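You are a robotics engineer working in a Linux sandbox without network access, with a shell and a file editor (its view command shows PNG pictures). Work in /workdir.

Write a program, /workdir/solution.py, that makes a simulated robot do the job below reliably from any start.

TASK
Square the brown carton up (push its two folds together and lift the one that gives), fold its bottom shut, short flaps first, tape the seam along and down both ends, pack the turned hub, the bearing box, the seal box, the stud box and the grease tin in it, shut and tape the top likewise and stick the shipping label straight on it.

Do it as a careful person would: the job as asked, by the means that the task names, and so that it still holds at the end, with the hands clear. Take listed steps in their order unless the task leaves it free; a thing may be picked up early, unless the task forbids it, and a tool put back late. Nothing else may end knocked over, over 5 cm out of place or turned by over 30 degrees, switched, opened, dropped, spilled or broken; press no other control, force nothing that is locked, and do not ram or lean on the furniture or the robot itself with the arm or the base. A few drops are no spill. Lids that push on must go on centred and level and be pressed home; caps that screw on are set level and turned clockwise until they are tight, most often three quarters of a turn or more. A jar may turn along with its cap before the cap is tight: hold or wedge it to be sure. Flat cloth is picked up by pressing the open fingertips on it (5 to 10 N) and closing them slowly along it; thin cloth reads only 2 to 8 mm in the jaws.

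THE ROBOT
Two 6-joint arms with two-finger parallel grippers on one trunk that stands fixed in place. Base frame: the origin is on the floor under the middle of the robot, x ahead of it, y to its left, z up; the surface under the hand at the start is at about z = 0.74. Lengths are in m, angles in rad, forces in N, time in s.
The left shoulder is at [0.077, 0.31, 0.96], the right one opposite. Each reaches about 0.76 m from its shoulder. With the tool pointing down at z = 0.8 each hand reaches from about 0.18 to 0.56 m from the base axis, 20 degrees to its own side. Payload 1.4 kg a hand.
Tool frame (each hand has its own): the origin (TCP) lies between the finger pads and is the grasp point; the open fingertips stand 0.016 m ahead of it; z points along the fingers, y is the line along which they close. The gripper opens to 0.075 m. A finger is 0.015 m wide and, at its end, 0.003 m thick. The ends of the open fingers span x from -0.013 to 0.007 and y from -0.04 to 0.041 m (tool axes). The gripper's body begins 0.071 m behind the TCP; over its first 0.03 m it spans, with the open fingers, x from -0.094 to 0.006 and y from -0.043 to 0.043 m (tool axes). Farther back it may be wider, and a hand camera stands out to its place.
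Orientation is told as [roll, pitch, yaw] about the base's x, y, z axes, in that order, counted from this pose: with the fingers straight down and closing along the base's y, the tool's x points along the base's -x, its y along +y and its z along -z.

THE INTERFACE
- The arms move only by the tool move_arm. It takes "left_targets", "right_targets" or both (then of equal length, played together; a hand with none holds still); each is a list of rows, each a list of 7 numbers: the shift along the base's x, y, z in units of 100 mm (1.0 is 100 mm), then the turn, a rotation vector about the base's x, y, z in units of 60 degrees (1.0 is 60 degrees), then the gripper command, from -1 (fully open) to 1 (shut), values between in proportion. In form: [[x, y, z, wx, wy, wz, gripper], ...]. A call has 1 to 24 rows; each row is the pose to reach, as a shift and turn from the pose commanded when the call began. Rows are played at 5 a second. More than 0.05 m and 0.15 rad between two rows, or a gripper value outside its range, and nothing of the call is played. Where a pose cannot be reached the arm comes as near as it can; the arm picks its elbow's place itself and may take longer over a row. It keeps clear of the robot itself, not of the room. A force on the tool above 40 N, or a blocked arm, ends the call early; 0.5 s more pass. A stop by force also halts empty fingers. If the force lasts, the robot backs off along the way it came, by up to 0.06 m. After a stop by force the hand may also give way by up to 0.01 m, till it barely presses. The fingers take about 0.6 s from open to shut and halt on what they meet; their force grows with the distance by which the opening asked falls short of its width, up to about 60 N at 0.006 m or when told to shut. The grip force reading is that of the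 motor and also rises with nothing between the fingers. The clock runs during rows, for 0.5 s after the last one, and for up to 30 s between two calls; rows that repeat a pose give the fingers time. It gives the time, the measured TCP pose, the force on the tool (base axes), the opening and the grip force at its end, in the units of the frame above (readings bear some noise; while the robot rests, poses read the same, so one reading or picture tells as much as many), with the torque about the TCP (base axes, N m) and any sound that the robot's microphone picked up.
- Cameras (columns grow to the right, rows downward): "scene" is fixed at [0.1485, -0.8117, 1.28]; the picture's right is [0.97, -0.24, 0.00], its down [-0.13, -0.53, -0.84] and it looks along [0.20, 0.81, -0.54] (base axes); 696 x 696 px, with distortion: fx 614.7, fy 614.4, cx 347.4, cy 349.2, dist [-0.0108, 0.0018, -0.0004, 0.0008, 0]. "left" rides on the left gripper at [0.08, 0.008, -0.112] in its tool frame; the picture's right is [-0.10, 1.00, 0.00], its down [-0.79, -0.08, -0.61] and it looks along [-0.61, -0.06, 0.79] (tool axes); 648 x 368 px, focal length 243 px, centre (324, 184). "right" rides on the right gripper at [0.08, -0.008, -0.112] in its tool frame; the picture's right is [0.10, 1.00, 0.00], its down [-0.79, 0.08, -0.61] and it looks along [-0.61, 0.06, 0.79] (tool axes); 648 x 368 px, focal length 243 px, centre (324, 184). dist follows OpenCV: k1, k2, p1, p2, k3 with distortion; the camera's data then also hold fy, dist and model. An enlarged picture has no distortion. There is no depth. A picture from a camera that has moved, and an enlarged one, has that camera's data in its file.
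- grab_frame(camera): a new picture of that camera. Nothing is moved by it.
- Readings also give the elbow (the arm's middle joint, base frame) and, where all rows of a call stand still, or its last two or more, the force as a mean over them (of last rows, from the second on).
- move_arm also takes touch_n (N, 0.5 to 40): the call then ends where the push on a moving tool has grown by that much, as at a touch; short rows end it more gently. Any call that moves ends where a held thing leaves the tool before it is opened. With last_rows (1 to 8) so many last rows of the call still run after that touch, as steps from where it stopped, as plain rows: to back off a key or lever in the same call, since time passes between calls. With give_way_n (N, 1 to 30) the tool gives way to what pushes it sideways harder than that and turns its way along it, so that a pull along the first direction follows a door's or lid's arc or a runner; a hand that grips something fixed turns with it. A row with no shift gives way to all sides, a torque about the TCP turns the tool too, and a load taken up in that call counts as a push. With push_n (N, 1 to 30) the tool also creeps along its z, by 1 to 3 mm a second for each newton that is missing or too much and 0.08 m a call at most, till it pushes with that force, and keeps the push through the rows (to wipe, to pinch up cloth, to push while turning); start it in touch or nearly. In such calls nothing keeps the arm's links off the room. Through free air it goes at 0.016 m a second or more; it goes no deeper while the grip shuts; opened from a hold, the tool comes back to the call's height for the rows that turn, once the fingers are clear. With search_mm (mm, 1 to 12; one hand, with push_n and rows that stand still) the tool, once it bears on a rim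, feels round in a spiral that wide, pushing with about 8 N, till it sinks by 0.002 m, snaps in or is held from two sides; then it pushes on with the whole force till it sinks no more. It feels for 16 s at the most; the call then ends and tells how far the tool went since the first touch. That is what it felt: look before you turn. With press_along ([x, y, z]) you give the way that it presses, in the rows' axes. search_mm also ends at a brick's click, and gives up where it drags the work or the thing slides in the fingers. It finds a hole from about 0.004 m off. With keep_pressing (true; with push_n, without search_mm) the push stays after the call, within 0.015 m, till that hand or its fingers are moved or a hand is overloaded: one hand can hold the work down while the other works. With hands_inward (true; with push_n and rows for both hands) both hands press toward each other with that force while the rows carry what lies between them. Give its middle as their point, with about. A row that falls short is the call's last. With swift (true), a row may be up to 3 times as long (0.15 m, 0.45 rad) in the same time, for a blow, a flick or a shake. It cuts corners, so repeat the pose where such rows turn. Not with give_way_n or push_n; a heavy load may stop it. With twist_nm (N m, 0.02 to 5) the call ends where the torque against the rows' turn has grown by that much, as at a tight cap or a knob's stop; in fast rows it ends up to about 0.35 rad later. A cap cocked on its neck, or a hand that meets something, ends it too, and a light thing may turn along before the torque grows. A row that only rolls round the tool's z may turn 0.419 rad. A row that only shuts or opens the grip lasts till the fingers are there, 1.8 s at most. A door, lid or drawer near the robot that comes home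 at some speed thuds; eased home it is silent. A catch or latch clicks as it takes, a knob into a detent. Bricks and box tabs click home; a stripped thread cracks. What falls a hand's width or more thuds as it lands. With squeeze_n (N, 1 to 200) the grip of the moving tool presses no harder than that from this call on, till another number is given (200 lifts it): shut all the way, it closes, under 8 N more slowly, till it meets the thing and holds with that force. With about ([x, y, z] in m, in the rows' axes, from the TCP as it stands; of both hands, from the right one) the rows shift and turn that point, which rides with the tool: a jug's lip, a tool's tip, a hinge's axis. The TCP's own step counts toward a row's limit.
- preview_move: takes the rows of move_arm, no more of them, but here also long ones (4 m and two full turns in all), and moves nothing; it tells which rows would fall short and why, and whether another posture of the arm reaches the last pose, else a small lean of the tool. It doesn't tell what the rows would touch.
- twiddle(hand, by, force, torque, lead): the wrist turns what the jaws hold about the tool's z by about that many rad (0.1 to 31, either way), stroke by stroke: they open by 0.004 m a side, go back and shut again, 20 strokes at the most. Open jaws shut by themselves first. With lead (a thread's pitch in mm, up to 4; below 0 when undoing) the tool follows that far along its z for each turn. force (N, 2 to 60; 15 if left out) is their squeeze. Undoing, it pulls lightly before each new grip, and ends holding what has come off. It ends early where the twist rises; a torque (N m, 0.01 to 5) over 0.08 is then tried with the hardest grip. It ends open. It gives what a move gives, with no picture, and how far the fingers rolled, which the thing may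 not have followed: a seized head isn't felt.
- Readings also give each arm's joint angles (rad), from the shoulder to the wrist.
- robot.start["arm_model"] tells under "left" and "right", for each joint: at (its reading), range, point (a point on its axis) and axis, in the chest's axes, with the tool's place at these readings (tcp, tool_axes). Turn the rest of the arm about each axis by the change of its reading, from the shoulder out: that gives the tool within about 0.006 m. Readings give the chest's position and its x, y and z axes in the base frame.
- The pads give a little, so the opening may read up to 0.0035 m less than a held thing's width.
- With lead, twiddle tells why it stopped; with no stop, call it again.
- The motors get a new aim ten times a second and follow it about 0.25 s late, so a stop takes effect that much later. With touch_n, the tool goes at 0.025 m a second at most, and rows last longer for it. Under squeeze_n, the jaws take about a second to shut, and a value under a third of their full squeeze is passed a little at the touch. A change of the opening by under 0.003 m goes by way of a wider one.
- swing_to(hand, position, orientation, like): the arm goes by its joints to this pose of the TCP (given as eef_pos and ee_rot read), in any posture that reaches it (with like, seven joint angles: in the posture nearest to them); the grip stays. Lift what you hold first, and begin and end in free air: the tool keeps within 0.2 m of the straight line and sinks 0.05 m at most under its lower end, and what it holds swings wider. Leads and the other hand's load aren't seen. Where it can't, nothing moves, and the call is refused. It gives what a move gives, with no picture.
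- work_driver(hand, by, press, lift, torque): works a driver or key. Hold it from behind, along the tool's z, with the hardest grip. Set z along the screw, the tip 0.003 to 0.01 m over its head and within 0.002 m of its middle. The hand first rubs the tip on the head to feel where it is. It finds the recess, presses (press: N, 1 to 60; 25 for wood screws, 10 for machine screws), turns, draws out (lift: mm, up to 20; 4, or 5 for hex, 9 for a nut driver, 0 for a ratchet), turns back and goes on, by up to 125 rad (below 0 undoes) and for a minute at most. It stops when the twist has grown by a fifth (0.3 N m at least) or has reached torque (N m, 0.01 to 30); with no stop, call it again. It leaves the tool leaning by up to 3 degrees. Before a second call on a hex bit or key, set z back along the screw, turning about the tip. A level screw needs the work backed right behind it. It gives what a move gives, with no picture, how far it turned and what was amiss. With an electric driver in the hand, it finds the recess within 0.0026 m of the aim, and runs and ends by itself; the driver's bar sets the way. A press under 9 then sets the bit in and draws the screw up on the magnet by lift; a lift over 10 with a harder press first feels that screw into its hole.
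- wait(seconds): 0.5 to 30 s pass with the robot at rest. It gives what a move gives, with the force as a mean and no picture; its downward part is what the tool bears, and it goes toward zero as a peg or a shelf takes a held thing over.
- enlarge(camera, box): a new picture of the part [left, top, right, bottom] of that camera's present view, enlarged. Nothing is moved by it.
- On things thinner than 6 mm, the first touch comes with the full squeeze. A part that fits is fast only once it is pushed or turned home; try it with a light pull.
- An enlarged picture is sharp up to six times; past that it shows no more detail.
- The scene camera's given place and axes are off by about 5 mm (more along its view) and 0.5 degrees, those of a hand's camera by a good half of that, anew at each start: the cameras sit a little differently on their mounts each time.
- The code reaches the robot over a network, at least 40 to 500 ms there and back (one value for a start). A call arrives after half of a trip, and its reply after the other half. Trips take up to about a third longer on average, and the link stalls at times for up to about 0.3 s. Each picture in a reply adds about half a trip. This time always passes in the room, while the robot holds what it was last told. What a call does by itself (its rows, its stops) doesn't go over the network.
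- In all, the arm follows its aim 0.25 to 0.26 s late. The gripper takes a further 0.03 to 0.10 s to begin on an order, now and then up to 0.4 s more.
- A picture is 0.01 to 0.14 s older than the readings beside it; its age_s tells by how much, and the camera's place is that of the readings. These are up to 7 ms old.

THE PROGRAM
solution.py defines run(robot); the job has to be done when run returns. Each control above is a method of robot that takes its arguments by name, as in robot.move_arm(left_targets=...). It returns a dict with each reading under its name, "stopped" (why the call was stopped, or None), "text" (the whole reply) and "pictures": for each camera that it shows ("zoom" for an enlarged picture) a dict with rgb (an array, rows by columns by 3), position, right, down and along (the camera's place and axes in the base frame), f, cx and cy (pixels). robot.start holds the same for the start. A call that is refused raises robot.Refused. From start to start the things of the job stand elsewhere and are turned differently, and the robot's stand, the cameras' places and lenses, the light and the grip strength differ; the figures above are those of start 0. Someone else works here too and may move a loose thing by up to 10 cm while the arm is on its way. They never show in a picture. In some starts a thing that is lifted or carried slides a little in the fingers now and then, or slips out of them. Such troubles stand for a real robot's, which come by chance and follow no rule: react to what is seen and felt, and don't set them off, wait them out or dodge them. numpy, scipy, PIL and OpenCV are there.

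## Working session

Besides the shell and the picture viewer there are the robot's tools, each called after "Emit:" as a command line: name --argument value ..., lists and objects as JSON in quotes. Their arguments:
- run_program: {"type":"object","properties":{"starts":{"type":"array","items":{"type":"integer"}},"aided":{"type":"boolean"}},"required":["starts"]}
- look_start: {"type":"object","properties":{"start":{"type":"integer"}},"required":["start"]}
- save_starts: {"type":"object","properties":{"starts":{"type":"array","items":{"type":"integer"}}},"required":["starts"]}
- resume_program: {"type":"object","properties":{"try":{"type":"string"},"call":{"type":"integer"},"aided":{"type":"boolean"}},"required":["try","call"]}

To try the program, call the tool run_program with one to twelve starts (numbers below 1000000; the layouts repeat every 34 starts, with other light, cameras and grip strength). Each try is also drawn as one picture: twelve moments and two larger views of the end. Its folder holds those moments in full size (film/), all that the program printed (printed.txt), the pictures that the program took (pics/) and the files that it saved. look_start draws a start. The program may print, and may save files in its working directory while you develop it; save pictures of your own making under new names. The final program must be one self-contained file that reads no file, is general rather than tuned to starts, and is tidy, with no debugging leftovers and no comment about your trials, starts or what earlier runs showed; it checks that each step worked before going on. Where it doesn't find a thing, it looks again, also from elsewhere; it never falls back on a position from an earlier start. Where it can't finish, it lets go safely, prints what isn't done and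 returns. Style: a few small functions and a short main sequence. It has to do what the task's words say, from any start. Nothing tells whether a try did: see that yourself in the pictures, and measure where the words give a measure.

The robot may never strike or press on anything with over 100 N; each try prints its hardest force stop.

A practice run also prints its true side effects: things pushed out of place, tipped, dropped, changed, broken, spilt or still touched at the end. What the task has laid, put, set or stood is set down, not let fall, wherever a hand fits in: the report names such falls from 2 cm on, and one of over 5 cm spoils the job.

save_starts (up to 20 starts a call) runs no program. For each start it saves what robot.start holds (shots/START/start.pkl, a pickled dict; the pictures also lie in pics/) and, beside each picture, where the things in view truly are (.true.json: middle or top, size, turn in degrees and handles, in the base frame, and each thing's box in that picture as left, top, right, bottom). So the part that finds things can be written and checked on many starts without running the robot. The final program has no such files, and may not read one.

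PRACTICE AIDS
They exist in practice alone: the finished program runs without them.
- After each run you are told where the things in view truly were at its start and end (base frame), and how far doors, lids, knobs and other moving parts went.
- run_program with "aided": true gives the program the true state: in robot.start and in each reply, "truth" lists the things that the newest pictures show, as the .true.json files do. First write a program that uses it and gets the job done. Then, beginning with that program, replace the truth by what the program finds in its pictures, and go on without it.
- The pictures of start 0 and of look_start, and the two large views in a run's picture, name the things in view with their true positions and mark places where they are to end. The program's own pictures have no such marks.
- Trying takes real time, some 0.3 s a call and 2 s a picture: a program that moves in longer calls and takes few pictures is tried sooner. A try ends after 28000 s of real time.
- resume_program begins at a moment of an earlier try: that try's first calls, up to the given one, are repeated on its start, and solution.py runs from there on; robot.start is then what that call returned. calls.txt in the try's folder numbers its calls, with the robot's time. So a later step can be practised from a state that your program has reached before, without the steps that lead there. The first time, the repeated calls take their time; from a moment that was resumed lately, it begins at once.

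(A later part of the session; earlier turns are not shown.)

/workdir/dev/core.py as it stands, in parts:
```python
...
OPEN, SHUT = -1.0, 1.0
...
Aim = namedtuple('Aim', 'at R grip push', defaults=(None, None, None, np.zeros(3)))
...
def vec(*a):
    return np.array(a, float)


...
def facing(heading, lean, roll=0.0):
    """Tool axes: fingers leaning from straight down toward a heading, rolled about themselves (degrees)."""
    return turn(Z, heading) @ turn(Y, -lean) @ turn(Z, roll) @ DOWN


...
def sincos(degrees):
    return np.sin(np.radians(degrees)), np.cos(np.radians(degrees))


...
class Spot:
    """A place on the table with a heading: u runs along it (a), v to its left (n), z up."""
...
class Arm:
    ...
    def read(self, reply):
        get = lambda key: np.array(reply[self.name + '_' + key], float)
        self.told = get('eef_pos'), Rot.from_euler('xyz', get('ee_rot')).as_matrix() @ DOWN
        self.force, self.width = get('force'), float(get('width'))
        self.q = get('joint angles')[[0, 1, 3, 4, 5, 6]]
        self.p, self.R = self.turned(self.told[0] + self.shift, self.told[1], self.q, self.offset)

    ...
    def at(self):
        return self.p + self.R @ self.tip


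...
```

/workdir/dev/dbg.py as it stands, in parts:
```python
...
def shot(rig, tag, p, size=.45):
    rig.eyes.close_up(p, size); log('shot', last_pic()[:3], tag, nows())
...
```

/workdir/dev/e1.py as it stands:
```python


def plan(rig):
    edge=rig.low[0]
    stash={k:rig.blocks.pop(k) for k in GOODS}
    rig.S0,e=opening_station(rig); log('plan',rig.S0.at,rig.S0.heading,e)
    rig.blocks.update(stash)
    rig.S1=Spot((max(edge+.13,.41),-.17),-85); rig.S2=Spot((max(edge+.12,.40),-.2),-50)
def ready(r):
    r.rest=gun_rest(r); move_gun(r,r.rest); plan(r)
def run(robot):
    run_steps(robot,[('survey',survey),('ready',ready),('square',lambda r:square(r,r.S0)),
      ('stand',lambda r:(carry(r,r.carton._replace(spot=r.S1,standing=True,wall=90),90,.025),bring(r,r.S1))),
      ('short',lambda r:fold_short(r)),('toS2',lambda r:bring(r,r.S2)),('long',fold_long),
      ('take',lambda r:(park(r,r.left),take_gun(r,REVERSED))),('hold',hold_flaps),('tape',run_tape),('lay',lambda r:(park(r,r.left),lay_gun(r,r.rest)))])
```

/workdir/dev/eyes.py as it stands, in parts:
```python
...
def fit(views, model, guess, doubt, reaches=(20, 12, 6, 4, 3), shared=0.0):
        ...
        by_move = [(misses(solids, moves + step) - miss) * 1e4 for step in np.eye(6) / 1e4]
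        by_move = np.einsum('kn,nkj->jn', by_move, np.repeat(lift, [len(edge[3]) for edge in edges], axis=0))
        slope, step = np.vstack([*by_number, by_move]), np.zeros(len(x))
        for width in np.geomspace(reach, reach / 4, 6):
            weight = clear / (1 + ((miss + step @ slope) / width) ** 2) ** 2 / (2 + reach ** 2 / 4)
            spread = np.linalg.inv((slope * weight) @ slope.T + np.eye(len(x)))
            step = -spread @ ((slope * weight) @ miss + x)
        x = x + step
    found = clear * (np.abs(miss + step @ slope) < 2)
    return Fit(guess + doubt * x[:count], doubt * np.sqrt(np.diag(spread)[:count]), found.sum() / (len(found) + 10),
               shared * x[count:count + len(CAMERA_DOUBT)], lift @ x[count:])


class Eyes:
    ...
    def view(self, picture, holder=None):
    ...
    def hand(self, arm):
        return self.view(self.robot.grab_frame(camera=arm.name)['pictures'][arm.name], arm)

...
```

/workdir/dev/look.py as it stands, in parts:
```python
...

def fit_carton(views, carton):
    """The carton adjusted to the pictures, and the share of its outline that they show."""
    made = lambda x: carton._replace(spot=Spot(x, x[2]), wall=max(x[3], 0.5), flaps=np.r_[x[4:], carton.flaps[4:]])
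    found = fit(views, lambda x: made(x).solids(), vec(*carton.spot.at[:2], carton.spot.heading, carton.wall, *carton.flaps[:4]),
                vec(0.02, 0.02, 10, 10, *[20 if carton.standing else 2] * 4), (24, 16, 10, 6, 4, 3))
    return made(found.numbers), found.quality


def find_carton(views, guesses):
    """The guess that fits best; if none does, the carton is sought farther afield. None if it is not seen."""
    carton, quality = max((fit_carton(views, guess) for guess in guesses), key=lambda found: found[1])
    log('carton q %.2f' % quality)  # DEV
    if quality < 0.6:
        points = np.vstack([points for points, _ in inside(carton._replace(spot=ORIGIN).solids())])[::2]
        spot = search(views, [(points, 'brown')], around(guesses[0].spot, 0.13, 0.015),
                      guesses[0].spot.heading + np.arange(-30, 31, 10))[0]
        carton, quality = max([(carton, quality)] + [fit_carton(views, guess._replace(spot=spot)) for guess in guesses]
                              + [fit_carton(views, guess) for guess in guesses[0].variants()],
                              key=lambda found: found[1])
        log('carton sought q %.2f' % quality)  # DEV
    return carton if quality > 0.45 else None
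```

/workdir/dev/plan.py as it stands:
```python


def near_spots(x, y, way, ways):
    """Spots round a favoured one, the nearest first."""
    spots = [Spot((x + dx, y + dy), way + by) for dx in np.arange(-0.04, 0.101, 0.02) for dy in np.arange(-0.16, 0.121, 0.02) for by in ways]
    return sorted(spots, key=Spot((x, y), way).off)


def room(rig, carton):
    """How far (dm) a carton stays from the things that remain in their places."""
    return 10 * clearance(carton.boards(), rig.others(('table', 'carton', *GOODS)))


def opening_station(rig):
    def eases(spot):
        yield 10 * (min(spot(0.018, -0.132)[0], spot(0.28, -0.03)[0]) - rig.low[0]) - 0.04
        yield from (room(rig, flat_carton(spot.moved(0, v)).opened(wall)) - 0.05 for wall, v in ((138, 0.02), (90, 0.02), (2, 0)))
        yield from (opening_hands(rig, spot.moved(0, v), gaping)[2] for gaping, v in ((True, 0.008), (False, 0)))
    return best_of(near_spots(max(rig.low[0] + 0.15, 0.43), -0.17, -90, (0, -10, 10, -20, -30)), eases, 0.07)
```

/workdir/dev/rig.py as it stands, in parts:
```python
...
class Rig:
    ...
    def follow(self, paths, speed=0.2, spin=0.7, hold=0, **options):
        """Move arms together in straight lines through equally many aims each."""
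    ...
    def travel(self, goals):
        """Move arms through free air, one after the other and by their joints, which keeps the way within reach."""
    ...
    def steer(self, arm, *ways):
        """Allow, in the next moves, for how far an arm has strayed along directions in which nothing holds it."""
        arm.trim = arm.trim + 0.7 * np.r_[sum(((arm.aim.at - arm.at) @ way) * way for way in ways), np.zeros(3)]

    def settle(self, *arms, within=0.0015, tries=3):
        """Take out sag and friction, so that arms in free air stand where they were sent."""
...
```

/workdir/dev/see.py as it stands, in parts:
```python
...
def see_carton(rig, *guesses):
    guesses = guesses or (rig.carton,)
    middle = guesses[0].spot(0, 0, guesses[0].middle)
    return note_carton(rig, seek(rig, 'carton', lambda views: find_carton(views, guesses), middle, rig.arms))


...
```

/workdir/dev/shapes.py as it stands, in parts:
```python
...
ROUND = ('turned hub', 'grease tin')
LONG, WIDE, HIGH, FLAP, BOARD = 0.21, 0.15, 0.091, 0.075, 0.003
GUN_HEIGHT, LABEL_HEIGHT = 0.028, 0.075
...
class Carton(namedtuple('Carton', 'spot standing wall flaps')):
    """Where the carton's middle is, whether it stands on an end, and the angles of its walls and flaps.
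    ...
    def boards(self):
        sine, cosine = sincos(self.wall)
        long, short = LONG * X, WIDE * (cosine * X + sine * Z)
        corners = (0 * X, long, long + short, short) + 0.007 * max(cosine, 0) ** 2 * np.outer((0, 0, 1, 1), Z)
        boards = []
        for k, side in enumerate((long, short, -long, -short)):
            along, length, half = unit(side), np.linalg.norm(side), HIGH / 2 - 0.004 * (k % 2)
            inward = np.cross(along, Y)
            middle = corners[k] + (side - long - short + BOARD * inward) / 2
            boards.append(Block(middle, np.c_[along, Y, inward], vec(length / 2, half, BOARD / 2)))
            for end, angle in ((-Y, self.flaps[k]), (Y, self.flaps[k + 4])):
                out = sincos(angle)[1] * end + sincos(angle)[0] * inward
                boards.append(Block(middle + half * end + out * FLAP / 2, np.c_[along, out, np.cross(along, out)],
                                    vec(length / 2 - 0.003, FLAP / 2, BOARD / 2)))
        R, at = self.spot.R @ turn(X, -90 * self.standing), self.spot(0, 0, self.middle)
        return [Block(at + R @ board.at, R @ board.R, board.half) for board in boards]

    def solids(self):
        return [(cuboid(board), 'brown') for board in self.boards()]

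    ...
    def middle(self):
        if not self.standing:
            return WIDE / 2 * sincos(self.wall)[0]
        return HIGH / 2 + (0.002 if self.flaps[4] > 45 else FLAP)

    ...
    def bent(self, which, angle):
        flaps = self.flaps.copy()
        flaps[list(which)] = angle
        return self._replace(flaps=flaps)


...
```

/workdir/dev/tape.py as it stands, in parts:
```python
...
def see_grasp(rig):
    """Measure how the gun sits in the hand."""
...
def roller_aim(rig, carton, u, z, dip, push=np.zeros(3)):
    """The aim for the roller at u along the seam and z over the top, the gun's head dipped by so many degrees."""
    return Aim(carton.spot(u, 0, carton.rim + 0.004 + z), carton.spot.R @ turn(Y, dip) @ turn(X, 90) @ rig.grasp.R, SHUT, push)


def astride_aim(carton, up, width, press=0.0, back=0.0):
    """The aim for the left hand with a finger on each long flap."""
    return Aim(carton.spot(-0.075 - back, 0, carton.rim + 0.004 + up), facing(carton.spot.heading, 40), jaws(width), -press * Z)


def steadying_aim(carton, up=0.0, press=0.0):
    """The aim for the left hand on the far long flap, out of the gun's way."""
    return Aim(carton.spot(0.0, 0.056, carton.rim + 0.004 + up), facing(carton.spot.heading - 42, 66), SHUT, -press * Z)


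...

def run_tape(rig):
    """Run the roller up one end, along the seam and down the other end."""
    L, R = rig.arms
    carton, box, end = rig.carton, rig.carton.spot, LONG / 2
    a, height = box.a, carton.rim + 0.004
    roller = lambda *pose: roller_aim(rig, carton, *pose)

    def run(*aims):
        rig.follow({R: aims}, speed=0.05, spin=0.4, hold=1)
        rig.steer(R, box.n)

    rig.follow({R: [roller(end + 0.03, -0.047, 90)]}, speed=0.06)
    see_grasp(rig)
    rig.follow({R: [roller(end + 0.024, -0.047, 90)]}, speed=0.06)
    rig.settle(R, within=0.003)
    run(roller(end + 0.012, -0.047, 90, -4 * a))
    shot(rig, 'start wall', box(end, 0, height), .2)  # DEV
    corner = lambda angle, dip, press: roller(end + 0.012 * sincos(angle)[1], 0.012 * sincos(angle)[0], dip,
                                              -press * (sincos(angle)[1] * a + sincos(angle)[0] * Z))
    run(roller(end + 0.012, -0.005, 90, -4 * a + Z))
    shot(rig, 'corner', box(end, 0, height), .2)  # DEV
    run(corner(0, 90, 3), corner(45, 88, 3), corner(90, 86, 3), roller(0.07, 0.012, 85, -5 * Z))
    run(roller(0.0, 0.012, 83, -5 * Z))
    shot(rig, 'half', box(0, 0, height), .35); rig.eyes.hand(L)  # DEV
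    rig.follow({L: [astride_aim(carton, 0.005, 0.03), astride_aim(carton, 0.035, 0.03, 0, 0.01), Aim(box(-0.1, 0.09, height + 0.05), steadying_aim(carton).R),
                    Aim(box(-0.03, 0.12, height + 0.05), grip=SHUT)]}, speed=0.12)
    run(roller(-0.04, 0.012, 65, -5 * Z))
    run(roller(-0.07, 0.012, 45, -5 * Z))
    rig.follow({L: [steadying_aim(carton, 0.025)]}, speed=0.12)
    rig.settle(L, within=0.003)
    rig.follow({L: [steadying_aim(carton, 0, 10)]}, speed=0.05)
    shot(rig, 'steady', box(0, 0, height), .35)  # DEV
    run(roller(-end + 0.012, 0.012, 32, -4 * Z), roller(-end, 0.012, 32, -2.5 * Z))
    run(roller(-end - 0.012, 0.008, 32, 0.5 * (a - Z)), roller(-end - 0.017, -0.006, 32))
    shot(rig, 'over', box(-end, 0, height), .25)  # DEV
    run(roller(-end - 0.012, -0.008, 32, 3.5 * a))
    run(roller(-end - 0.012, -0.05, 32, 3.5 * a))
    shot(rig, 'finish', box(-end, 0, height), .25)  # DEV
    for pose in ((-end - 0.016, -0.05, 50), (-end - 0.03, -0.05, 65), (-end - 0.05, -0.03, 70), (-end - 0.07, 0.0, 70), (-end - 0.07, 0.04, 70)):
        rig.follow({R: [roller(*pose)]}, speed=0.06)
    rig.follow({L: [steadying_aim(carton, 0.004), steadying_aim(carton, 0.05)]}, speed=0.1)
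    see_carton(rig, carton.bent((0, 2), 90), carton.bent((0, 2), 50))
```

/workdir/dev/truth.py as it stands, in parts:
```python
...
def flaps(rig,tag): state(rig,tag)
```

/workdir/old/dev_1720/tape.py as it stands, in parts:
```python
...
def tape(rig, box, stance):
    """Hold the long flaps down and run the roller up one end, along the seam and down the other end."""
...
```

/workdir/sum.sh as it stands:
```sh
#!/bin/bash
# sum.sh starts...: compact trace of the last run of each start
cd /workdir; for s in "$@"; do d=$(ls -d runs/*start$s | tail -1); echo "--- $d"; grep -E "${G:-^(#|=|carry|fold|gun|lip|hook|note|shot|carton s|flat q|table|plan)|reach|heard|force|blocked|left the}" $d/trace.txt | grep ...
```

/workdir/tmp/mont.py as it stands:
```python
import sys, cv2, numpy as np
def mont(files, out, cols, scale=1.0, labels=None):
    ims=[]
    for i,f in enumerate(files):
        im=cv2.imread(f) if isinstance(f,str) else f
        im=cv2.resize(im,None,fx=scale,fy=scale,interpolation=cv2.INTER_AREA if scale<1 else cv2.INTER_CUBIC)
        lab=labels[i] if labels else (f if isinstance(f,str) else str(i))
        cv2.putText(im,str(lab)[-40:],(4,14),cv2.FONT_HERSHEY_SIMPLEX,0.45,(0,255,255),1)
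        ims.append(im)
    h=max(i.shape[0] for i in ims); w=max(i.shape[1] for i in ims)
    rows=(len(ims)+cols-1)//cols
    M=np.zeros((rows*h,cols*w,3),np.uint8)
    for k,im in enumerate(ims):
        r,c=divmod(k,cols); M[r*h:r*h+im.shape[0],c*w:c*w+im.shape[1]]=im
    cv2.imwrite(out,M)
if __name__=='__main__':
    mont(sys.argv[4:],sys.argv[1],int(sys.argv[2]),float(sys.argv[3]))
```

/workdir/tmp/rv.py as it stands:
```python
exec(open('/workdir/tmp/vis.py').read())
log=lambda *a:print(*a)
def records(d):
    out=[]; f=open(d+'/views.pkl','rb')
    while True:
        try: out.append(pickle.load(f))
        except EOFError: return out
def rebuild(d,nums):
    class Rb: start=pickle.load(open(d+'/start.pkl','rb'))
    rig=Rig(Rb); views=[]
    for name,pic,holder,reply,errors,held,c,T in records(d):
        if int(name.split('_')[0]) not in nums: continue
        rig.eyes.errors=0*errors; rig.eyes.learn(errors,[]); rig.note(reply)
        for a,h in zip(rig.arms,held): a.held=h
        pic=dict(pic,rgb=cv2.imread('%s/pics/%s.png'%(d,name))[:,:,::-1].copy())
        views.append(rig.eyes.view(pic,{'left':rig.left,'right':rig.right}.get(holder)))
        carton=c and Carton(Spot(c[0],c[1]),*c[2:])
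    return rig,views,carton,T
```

```bash
cd /workdir && python3 - <<'E'
p='dev/shapes.py'; s=open(p).read()
s=s.replace("0.21, 0.15, 0.091, 0.075, 0.003","0.21, 0.15, 0.092, 0.0755, 0.003")
s=s.replace("+ 0.007 * max(cosine","+ 0.004 * max(cosine").replace("HIGH / 2 - 0.004 * (k % 2)","HIGH / 2 - 0.003 * (k % 2)")
s=s.replace("(side - long - short + BOARD * inward) / 2","(side - long - short) / 2").replace("vec(length / 2, half, BOARD / 2)","vec(length / 2 + BOARD / 2, half, BOARD / 2)").replace("vec(length / 2 - 0.003, FLAP","vec(length / 2 - 0.002, FLAP")
s=s.replace("return WIDE / 2 * sincos(self.wall)[0]","return (WIDE * sincos(self.wall)[0] + BOARD) / 2").replace("(0.002 if self.flaps[4] > 45","(BOARD / 2 if self.flaps[4] > 45")
open(p,'w').write(s)
p='dev/eyes.py'; s=open(p).read()
s=s.replace('''    found = clear * (np.abs(miss + step @ slope) < 2)
''','''    slack = [max(2, 0.002 * view.K[0, 0] / np.linalg.norm(solids[0][0][0] - view.at)) for view in views]
    found = clear * (np.abs(miss + step @ slope) < np.repeat(slack, [len(edge[3]) for edge in edges]))
''')
open(p,'w').write(s)
p='dev/look.py'; s=open(p).read()
s=s.replace("def fit_carton(views, carton):","def fit_carton(views, carton, loose=True):").replace("*[20 if carton.standing else 2] * 4)","*np.where(loose * carton.standing, [20] * 4, 1.5))")
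s=s.replace("def find_carton(views, guesses):","def find_carton(views, guesses, loose):").replace("max((fit_carton(views, guess) for guess in guesses), key","max((fit_carton(views, guess, loose) for guess in guesses), key").replace("fit_carton(views, guess._replace(spot=spot))","fit_carton(views, guess._replace(spot=spot), loose)")
open(p,'w').write(s)
p='dev/see.py'; s=open(p).read()
s=s.replace('''    middle = guesses[0].spot(0, 0, guesses[0].middle)
''','''    middle, loose = guesses[0].spot(0, 0, guesses[0].middle), np.any([guess.flaps[:4] != rig.carton.flaps[:4] for guess in guesses], axis=0)
''').replace("find_carton(views, guesses)","find_carton(views, guesses, loose)")
open(p,'w').write(s)

p='dev/tape.py'; s=open(p).read()
s=s.replace('''def steadying_aim(carton, up=0.0, press=0.0):''','''def steadying_aim(carton, up=0.0, press=0.0, against=0.0):''')
s=s.replace("carton.spot(0.0, 0.056, carton.rim + 0.004 + up), facing(carton.spot.heading - 42, 66), SHUT, -press * Z)","carton.spot(0.01, 0.038, carton.rim + 0.004 + up), facing(carton.spot.heading - 42, 66), SHUT, -press * Z - against * carton.spot.a)")
s=s.replace("carton.rim + 0.004","carton.rim + 0.002")
s=s[:s.index('def run_tape')]+'''def run_tape(rig):
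    """Run the roller up one end, along the seam and down the other end, and cut the tape there."""
    L, R = rig.arms
    carton, box, end = rig.carton, rig.carton.spot, (LONG + BOARD) / 2 + 0.012
    a, height = box.a, carton.rim + 0.002

    def roll(poses, push, *free):
        for pose in poses:
            rig.follow({R: [roller_aim(rig, carton, *pose, push)]}, speed=0.05, spin=0.4)
            rig.steer(R, box.n, *free)
            log('gun', ((R.at - box(0, 0, height)) @ box.R * 1000).round(), (R.force @ box.R).round(), rig.reply.get('heard', ''))  # DEV

    rig.follow({R: [roller_aim(rig, carton, end + 0.018, -0.05, 90)]}, speed=0.06)
    see_grasp(rig)
    rig.follow({R: [roller_aim(rig, carton, end + 0.01, -0.05, 90)]}, speed=0.06)
    rig.settle(R, within=0.003)
    roll([(end, z, 90) for z in (-0.05, -0.03, -0.012)], -5 * a, Z)
    roll([(end, 0.004, 90), (end - 0.012, 0.016, 90)], -1.5 * a)
    rig.follow({L: [astride_aim(carton, 0.002, 0.03, 13)]})
    roll([(end - 0.02, 0.012, 90)], -4 * Z, a)
    roll([(u, 0.012, 85) for u in (0.08, 0.055, 0.03, 0.0)], -8 * Z, a)
    shot(rig, 'half', box(0, 0, height), .35)  # DEV
    rig.follow({L: [astride_aim(carton, 0.005, 0.03), astride_aim(carton, 0.035, 0.03, 0, 0.01), Aim(box(-0.1, 0.09, height + 0.05), steadying_aim(carton).R),
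                    Aim(box(-0.03, 0.12, height + 0.05), grip=SHUT)]}, speed=0.12)
    roll([(-0.025, 0.012, 70), (-0.05, 0.012, 55), (-0.075, 0.012, 40)], -8 * Z, a)
    rig.follow({L: [steadying_aim(carton, 0.025)]}, speed=0.12)
    rig.settle(L, within=0.003)
    rig.follow({L: [steadying_aim(carton, 0, 11)]}, speed=0.05)
    roll([(-0.09, 0.012, 32), (-0.1, 0.012, 32)], -6 * Z, a)
    shot(rig, 'steady', box(0, 0, height), .35)  # DEV
    roll([(-0.1, 0.014, 32), (-end - 0.01, 0.012, 32), (-end - 0.01, -0.004, 32), (-end - 0.006, -0.017, 32)], 0 * a, a, Z)
    shot(rig, 'over', box(-end, 0, height), .25)  # DEV
    roll([(-end, -0.018, 32)], 2 * a, Z)
    rig.follow({L: [steadying_aim(carton, 0, 11, 3)], R: [roller_aim(rig, carton, -end, -0.02, 32, 5 * a)]}, speed=0.05)
    roll([(-end, z, 32) for z in (-0.022, -0.037, -0.052)], 5 * a, Z)
    shot(rig, 'finish', box(-end, 0, height), .25)  # DEV
    roll([(-end, -0.054, 48), (-end - 0.004, -0.054, 62)], 4 * a, Z)
    rig.follow({L: [steadying_aim(carton, 0, 11)], R: [roller_aim(rig, carton, -end - 0.01, -0.054, 62)]}, speed=0.05)
    roll([(-end - 0.03, -0.05, 65), (-end - 0.06, -0.02, 70), (-end - 0.06, 0.04, 70)], 0 * a)
    rig.follow({L: [steadying_aim(carton, 0.004), steadying_aim(carton, 0.05)]}, speed=0.1)
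    see_carton(rig, carton.bent((0, 2), 90), carton.bent((0, 2), 50))
    rig.travel({L: Aim(box(-0.17, 0.12, height + 0.1), facing(box.heading - 25, 35), OPEN)}); rig.eyes.hand(L)  # DEV
'''
open(p,'w').write(s)
E
cat > at.sh <<'E'
#!/bin/bash
# at.sh run_dir_prefix : call numbers of checkpoints
cd /workdir; for d in runs/$1*; do echo -n "$(basename $d): "; grep "^=====" $d/trace.txt | while read a n t r; do t=${t#t=}; awk -v t=$t -v n=$n '$4=="wait" && ($2-t)^2<0.01 {printf "%s=%s ", n, $1}' $d/calls.txt; done; echo; done
E
chmod +x at.sh; ./at.sh 050; ./mk.sh box.py tape.py plan.py e1.py; python3 - <<'E'
exec(open('/workdir/tmp/rv.py').read())
log=lambda *a:None
for d,nums in (('59',(54,55,56)),('59',(97,98,99)),('59',(124,125,126)),('59',(181,182,183)),('59',(208,209,210)),('59',(248,249,250)),('59',(285,286,287)),('41',(144,145,146)),('41',(231,232,233)),('41',(310,311,312))):
    rig,views,c,T=rebuild('runs/050_start'+d,nums)
    recs=[r for r in records('runs/050_start'+d) if int(r[0].split('_')[0])>nums[-1]]; c=recs[0][6]; c=Carton(Spot(c[0],c[1]),*c[2:])
    if c.standing: c=c.bent((1,3),90).bent((0,2),[0,50,90][int(round(c.flaps[0]/45))])
    c2,q=fit_carton(views,c,np.array([1,0,1,0])); print(nums[0],c2.spot.at[:2],round(c2.spot.heading),round(c2.wall),c2.flaps[:4].round(),'%.2f'%q)
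E
```

```text
050_start41: ready=18 square=58 stand=123 short=140 toS2=158 long=175 take=201 hold=221 tape=238 lay=274 end=287 
050_start59: ready=18 square=41 stand=105 short=122 toS2=140 long=155 take=179 hold=202 tape=216 lay=251 end=265 
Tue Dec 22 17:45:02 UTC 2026
54 [ 0.459 -0.223] -90 2 [ 1.  1. -1. -1.] 0.95
97 [ 0.449 -0.243] -92 11 [-0.  0. -1. -2.] 0.83
124 [ 0.464 -0.187] -94 79 [-4. -2. -1. -1.] 0.69
181 [ 0.405 -0.202] -50 88 [ 1. 90.  1. 90.] 0.79
208 [ 0.395 -0.209] -48 87 [51. 90. 52. 90.] 0.80
248 [ 0.397 -0.203] -49 88 [90. 90. 91. 90.] 0.76
285 [ 0.405 -0.219] -42 86 [84. 90. 87. 90.] 0.63
144 [ 0.46  -0.168] -94 91 [-1. -2. -4. -1.] 0.73
231 [ 0.397 -0.207] -48 88 [48. 90. 53. 90.] 0.85
310 [ 0.399 -0.204] -47 88 [86. 90. 84. 90.] 0.74
```

Emit:
resume_program --try "050_start41" --call 238 --aided true

```text
start 41: the program ran to its end; ended at 467 s after 36 calls; force stops 0; side effects: kit gun is still touched; picture: runs/051_start41/film.png
truly, at the start (base frame, m): brown carton middle [0.45, -0.125, 0.742], turned -90.0 degrees; turned hub middle [0.49, 0.199, 0.755], turned 74.0 degrees; brown carton inside top [0.41, -0.125, 0.818], turned -90.0 degrees; bearing box middle [0.346, 0.024, 0.75], turned 169.0 degrees; seal box middle [0.321, 0.172, 0.751], turned 34.0 degrees; stud box middle [0.478, 0.04, 0.754], turned -144.0 degrees; grease tin middle [0.338, 0.253, 0.753], turned -25.0 degrees; shipping label middle [0.568, 0.11, 0.815], turned -90.0 degrees; brown carton left bottom flap middle [0.37, -0.095, 0.748], turned to 0.0 degrees (shut 90.0, open 0.0); brown carton front bottom flap middle [0.366, -0.125, 0.742], turned to 0.0 degrees (shut 90.0, open 0.0); brown carton back bottom flap middle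 [0.366, -0.275, 0.751], turned to 0.0 degrees (shut 90.0, open 0.0); brown carton left wall middle [0.45, -0.095, 0.748], turned to 2.0 degrees (shut 90.0, open 0.0); brown carton right bottom flap middle [0.37, -0.305, 0.744], turned to -0.0 degrees (shut 90.0, open 0.0); brown carton back wall middle [0.45, -0.275, 0.751], turned to 178.0 degrees (shut 90.0, open 0.0); brown carton right wall middle [0.45, -0.305, 0.744], turned to 2.0 degrees (shut 90.0, open 0.0); brown carton left top flap middle [0.53, -0.095, 0.748], turned to 0.0 degrees (shut 90.0, open 0.0)
truly, at the end (base frame, m): brown carton middle [0.345, -0.256, 0.861], turned -46.0 degrees; turned hub middle [0.49, 0.199, 0.755], turned 74.0 degrees; brown carton inside top [0.401, -0.203, 0.901], turned -46.0 degrees; bearing box middle [0.346, 0.024, 0.75], turned 169.0 degrees; seal box middle [0.321, 0.172, 0.751], turned 34.0 degrees; grease tin middle [0.338, 0.253, 0.753], turned -25.0 degrees; brown carton back bottom flap middle [0.431, -0.18, 0.907], turned to 90.3 degrees (shut 90.0, open 0.0); brown carton back wall middle [0.459, -0.153, 0.861], turned to 91.7 degrees (shut 90.0, open 0.0); brown carton left bottom flap middle [0.354, -0.156, 0.903], turned to 90.0 degrees (shut 90.0, open 0.0); brown carton front bottom flap middle [0.373, -0.23, 0.907], turned to 90.3 degrees (shut 90.0, open 0.0); brown carton right bottom flap middle [0.45, -0.254, 0.903], turned to 90.1 degrees (shut 90.0, open 0.0); red tape gun middle [0.253, -0.035, 0.985], turned -46.0 degrees; brown carton left wall middle [0.328, -0.128, 0.861], turned to 88.3 degrees (shut 90.0, open 0.0); brown carton right wall middle [0.476, -0.282, 0.861], turned to 88.3 degrees (shut 90.0, open 0.0); brown carton back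 top flap middle [0.458, -0.154, 0.778], turned to 1.5 degrees (shut 90.0, open 0.0); brown carton left top flap middle [0.328, -0.128, 0.782], turned to 0.0 degrees (shut 90.0, open 0.0)
truly, parts that move: brown carton left bottom flap turns from 90 (shut) to 0 (open) degrees: 0 at the start, 0 to 146.1 on the way, 90 at the end; brown carton front bottom flap turns from 90 (shut) to 0 (open) degrees: 0 at the start, -0.3 to 90.3 on the way, 90.3 at the end; brown carton back bottom flap turns from 90 (shut) to 0 (open) degrees: 0 at the start, 0 to 90.3 on the way, 90.3 at the end; brown carton left wall turns from 90 (shut) to 0 (open) degrees: 2 at the start, 2 to 98 on the way, 88.3 at the end; brown carton right bottom flap turns from 90 (shut) to 0 (open) degrees: -0 at the start, -0 to 149.5 on the way, 90.1 at the end; brown carton back wall turns from 90 (shut) to 0 (open) degrees: 178 at the start, 45 to 178 on the way, 91.7 at the end; brown carton right wall turns from 90 (shut) to 0 (open) degrees: 2 at the start, 2 to 135 on the way, 88.3 at the end; brown carton left top flap turns from 90 (shut) to 0 (open) degrees: 0 at the start, 0 to 0 on the way, 0 at the end
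FAIL tape Upset('stopped in row 2 (left hand): the arm was blocked (hand on something outside); the commanded
```

```bash
cd /workdir; G='^(#|gun|note|resume)' P=0 ./sum.sh 41; a=$(ls -d runs/*start41 | tail -1)/pics; python3 tmp/mont.py tmp/a.png 3 0.6 $(ls $a/*.png | grep -E "zoom|left" | tail -9 | head -8)
```

```text
--- runs/051_start41
resume /workdir/ckpt/41_413.20.pkl tape 413.2
gun in hand q0.59 [-1.009 -0.614  5.845] [0.065 2.927 0.344] err [-1. -4. -1.]
gun [118.  -1. -47.] [ 7. -1. -4.] rip
gun [118.  -1. -35.] [ 4. -1. -6.] rip
gun [118.  -1. -11.] [ 8.  0. -2.] rip
gun [112.   1.   6.] [-1. -1. -5.] 
gun [85. -3. 13.] [-1.  1. -5.] 
gun [92. -2.  8.] [ 1. -0.  0.] rip
gun [87. -1.  8.] [2. 0. 4.] rip
gun [62.  1.  8.] [2. 1. 2.] rip
gun [32. -1.  8.] [ 1. -1.  3.] rip
gun [1. 1. 8.] [1. 1. 2.] rip
gun [-30.  -2.   8.] [1. 1. 5.] rip
gun [-50.  -3.   8.] [0. 1. 4.] rip
gun [-77.   4.   9.] [1. 0. 2.] rip, rip
gun [-93.   5.   9.] [-0.  0.  0.] rip
gun [-101.    2.    8.] [ 1. -1. -0.] 
gun [-96.   2.  20.] [-1.  1. -4.] 
gun [-127.    1.   15.] [ 1. -1. -4.] 
gun [-129.    1.   -0.] [-1.  1. -4.] 
gun [-126.   -0.  -16.] [-0.  0. -4.] 
gun [-118.   -3.  -17.] [-4.  1. -5.] 
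note FAIL tape Upset('stopped in row 2 (left hand): the arm was blocked (hand on something outside); the commanded pose is now the measured one') [('f
```

View /workdir/tmp/a.png

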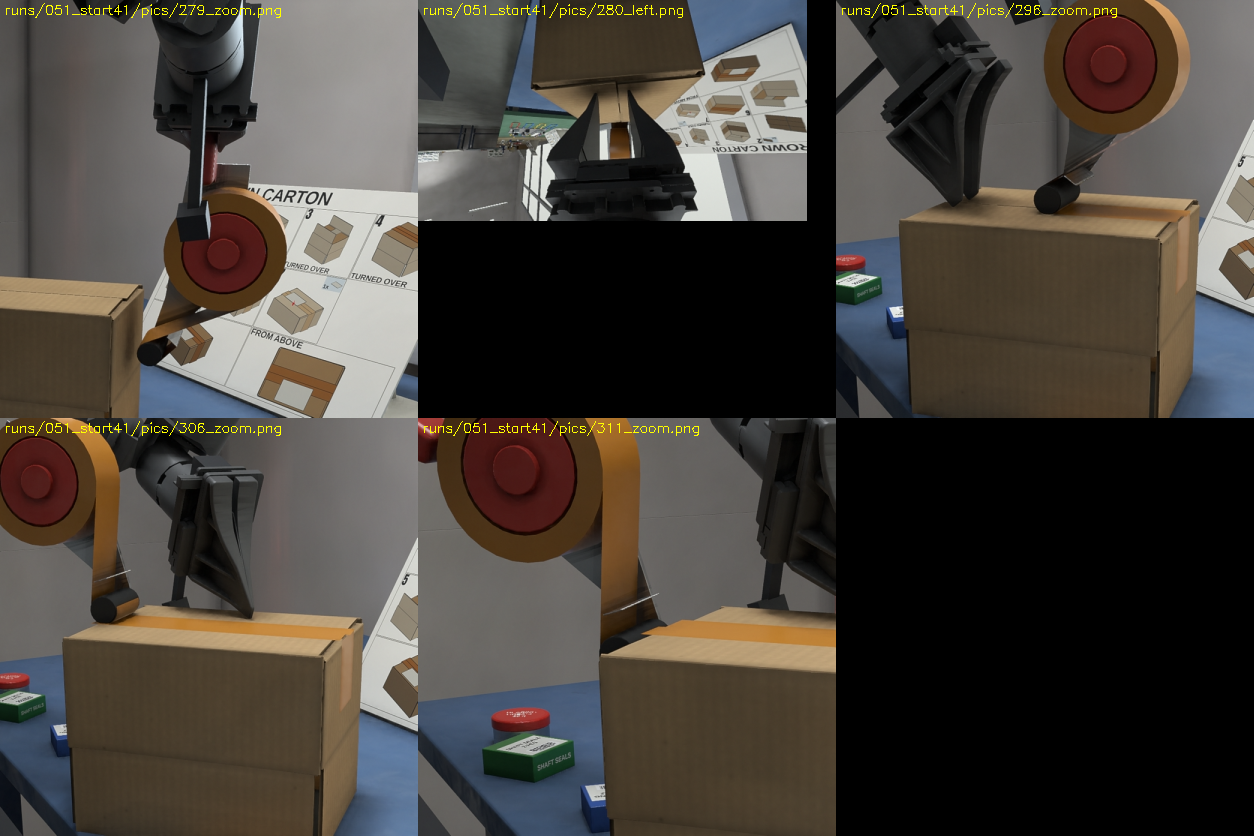

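```bash
cd /workdir; wc -l dev/*.py; cat mk.sh sum.sh at.sh
```

```text
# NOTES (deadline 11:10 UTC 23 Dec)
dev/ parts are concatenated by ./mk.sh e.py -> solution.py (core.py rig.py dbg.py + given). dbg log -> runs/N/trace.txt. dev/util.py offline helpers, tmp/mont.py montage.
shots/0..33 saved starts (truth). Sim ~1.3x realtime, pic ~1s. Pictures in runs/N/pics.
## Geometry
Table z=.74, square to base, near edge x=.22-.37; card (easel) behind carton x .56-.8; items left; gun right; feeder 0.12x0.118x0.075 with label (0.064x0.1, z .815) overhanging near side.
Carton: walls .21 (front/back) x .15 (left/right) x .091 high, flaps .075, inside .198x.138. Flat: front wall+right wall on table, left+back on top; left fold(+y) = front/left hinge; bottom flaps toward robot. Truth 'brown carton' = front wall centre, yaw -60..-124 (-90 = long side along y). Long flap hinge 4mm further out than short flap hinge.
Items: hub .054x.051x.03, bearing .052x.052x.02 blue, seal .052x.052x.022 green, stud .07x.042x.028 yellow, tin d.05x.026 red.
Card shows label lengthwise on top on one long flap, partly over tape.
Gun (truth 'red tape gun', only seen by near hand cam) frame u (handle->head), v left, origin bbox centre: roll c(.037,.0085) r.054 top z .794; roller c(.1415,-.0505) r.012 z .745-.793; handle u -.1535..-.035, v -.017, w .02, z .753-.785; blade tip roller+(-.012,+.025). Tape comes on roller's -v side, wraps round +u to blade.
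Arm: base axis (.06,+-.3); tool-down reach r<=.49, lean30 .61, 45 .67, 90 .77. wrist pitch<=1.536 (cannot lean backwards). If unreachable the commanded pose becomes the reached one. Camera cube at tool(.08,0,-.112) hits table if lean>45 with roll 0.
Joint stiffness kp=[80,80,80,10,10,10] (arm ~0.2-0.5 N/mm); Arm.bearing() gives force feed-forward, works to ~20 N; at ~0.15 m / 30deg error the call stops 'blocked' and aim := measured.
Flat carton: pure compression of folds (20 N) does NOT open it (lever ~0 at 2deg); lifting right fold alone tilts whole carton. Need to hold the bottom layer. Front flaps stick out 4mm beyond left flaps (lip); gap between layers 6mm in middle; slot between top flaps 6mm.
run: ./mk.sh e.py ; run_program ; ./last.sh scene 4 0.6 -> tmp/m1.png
SQUARING WORKS (runs/012_start7): left shut tip facing(0,30,-90) 7mm over table, advance against flap edge, press 10 N on front-flap lip (z after press ~= table reading if on lip, +8mm if on top); right shut tip facing(45,20) pushes fold 3-4 N and lifts by friction on arc r=.15.
Gun weighs ~4.2 N (sags arm 40 mm), grip at u=-.055 w21.7 holds. start_no() in dbg lets one run_program call run several variants (start+34k = same layout).
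   283 dev/box.py
   273 dev/core.py
    82 dev/dbg.py
    35 dev/e.py
    15 dev/e1.py
    19 dev/e_cal.py
    37 dev/e_long.py
    22 dev/e_prev.py
    24 dev/e_short.py
     6 dev/e_sq.py
    17 dev/e_survey.py
     8 dev/exp1.py
   229 dev/eyes.py
    19 dev/ik.py
   125 dev/look.py
    19 dev/plan.py
   181 dev/rig.py
   111 dev/see.py
    98 dev/shapes.py
    74 dev/st.py
   165 dev/tape.py
    50 dev/truth.py
    18 dev/util.py
  1910 total
#!/bin/bash
# usage: mk.sh part...   (concatenates dev parts into solution.py)
cd /workdir/dev; cat core.py eyes.py rig.py shapes.py look.py see.py dbg.py "$@" > ../solution.py; python3 -m py_compile ../solution.py && python3 -m pyflakes ../solution.py 2>/dev/null | grep undefined; date
#!/bin/bash
# sum.sh starts...: compact trace of the last run of each start
cd /workdir; for s in "$@"; do d=$(ls -d runs/*start$s | tail -1); echo "--- $d"; grep -E "${G:-^(#|=|carry|fold|gun|lip|hook|note|shot|carton s|flat q|table|plan)|reach|heard|force|blocked|left the}" $d/trace.txt | grep -vE "${V:-^$}" | sed -E 's/hand out of reach, approached as far as the arm can://; s/np.float64//g' | cut -c1-${W:-150} | tail -${T:-200}; tail -${P:-3} $d/printed.txt | cut -c1-200; done
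#!/bin/bash
# at.sh run_dir_prefix : call numbers of checkpoints
cd /workdir; for d in runs/$1*; do echo -n "$(basename $d): "; grep "^=====" $d/trace.txt | while read a n t r; do t=${t#t=}; awk -v t=$t -v n=$n '$4=="wait" && ($2-t)^2<0.01 {printf "%s=%s ", n, $1}' $d/calls.txt; done; echo; done
```

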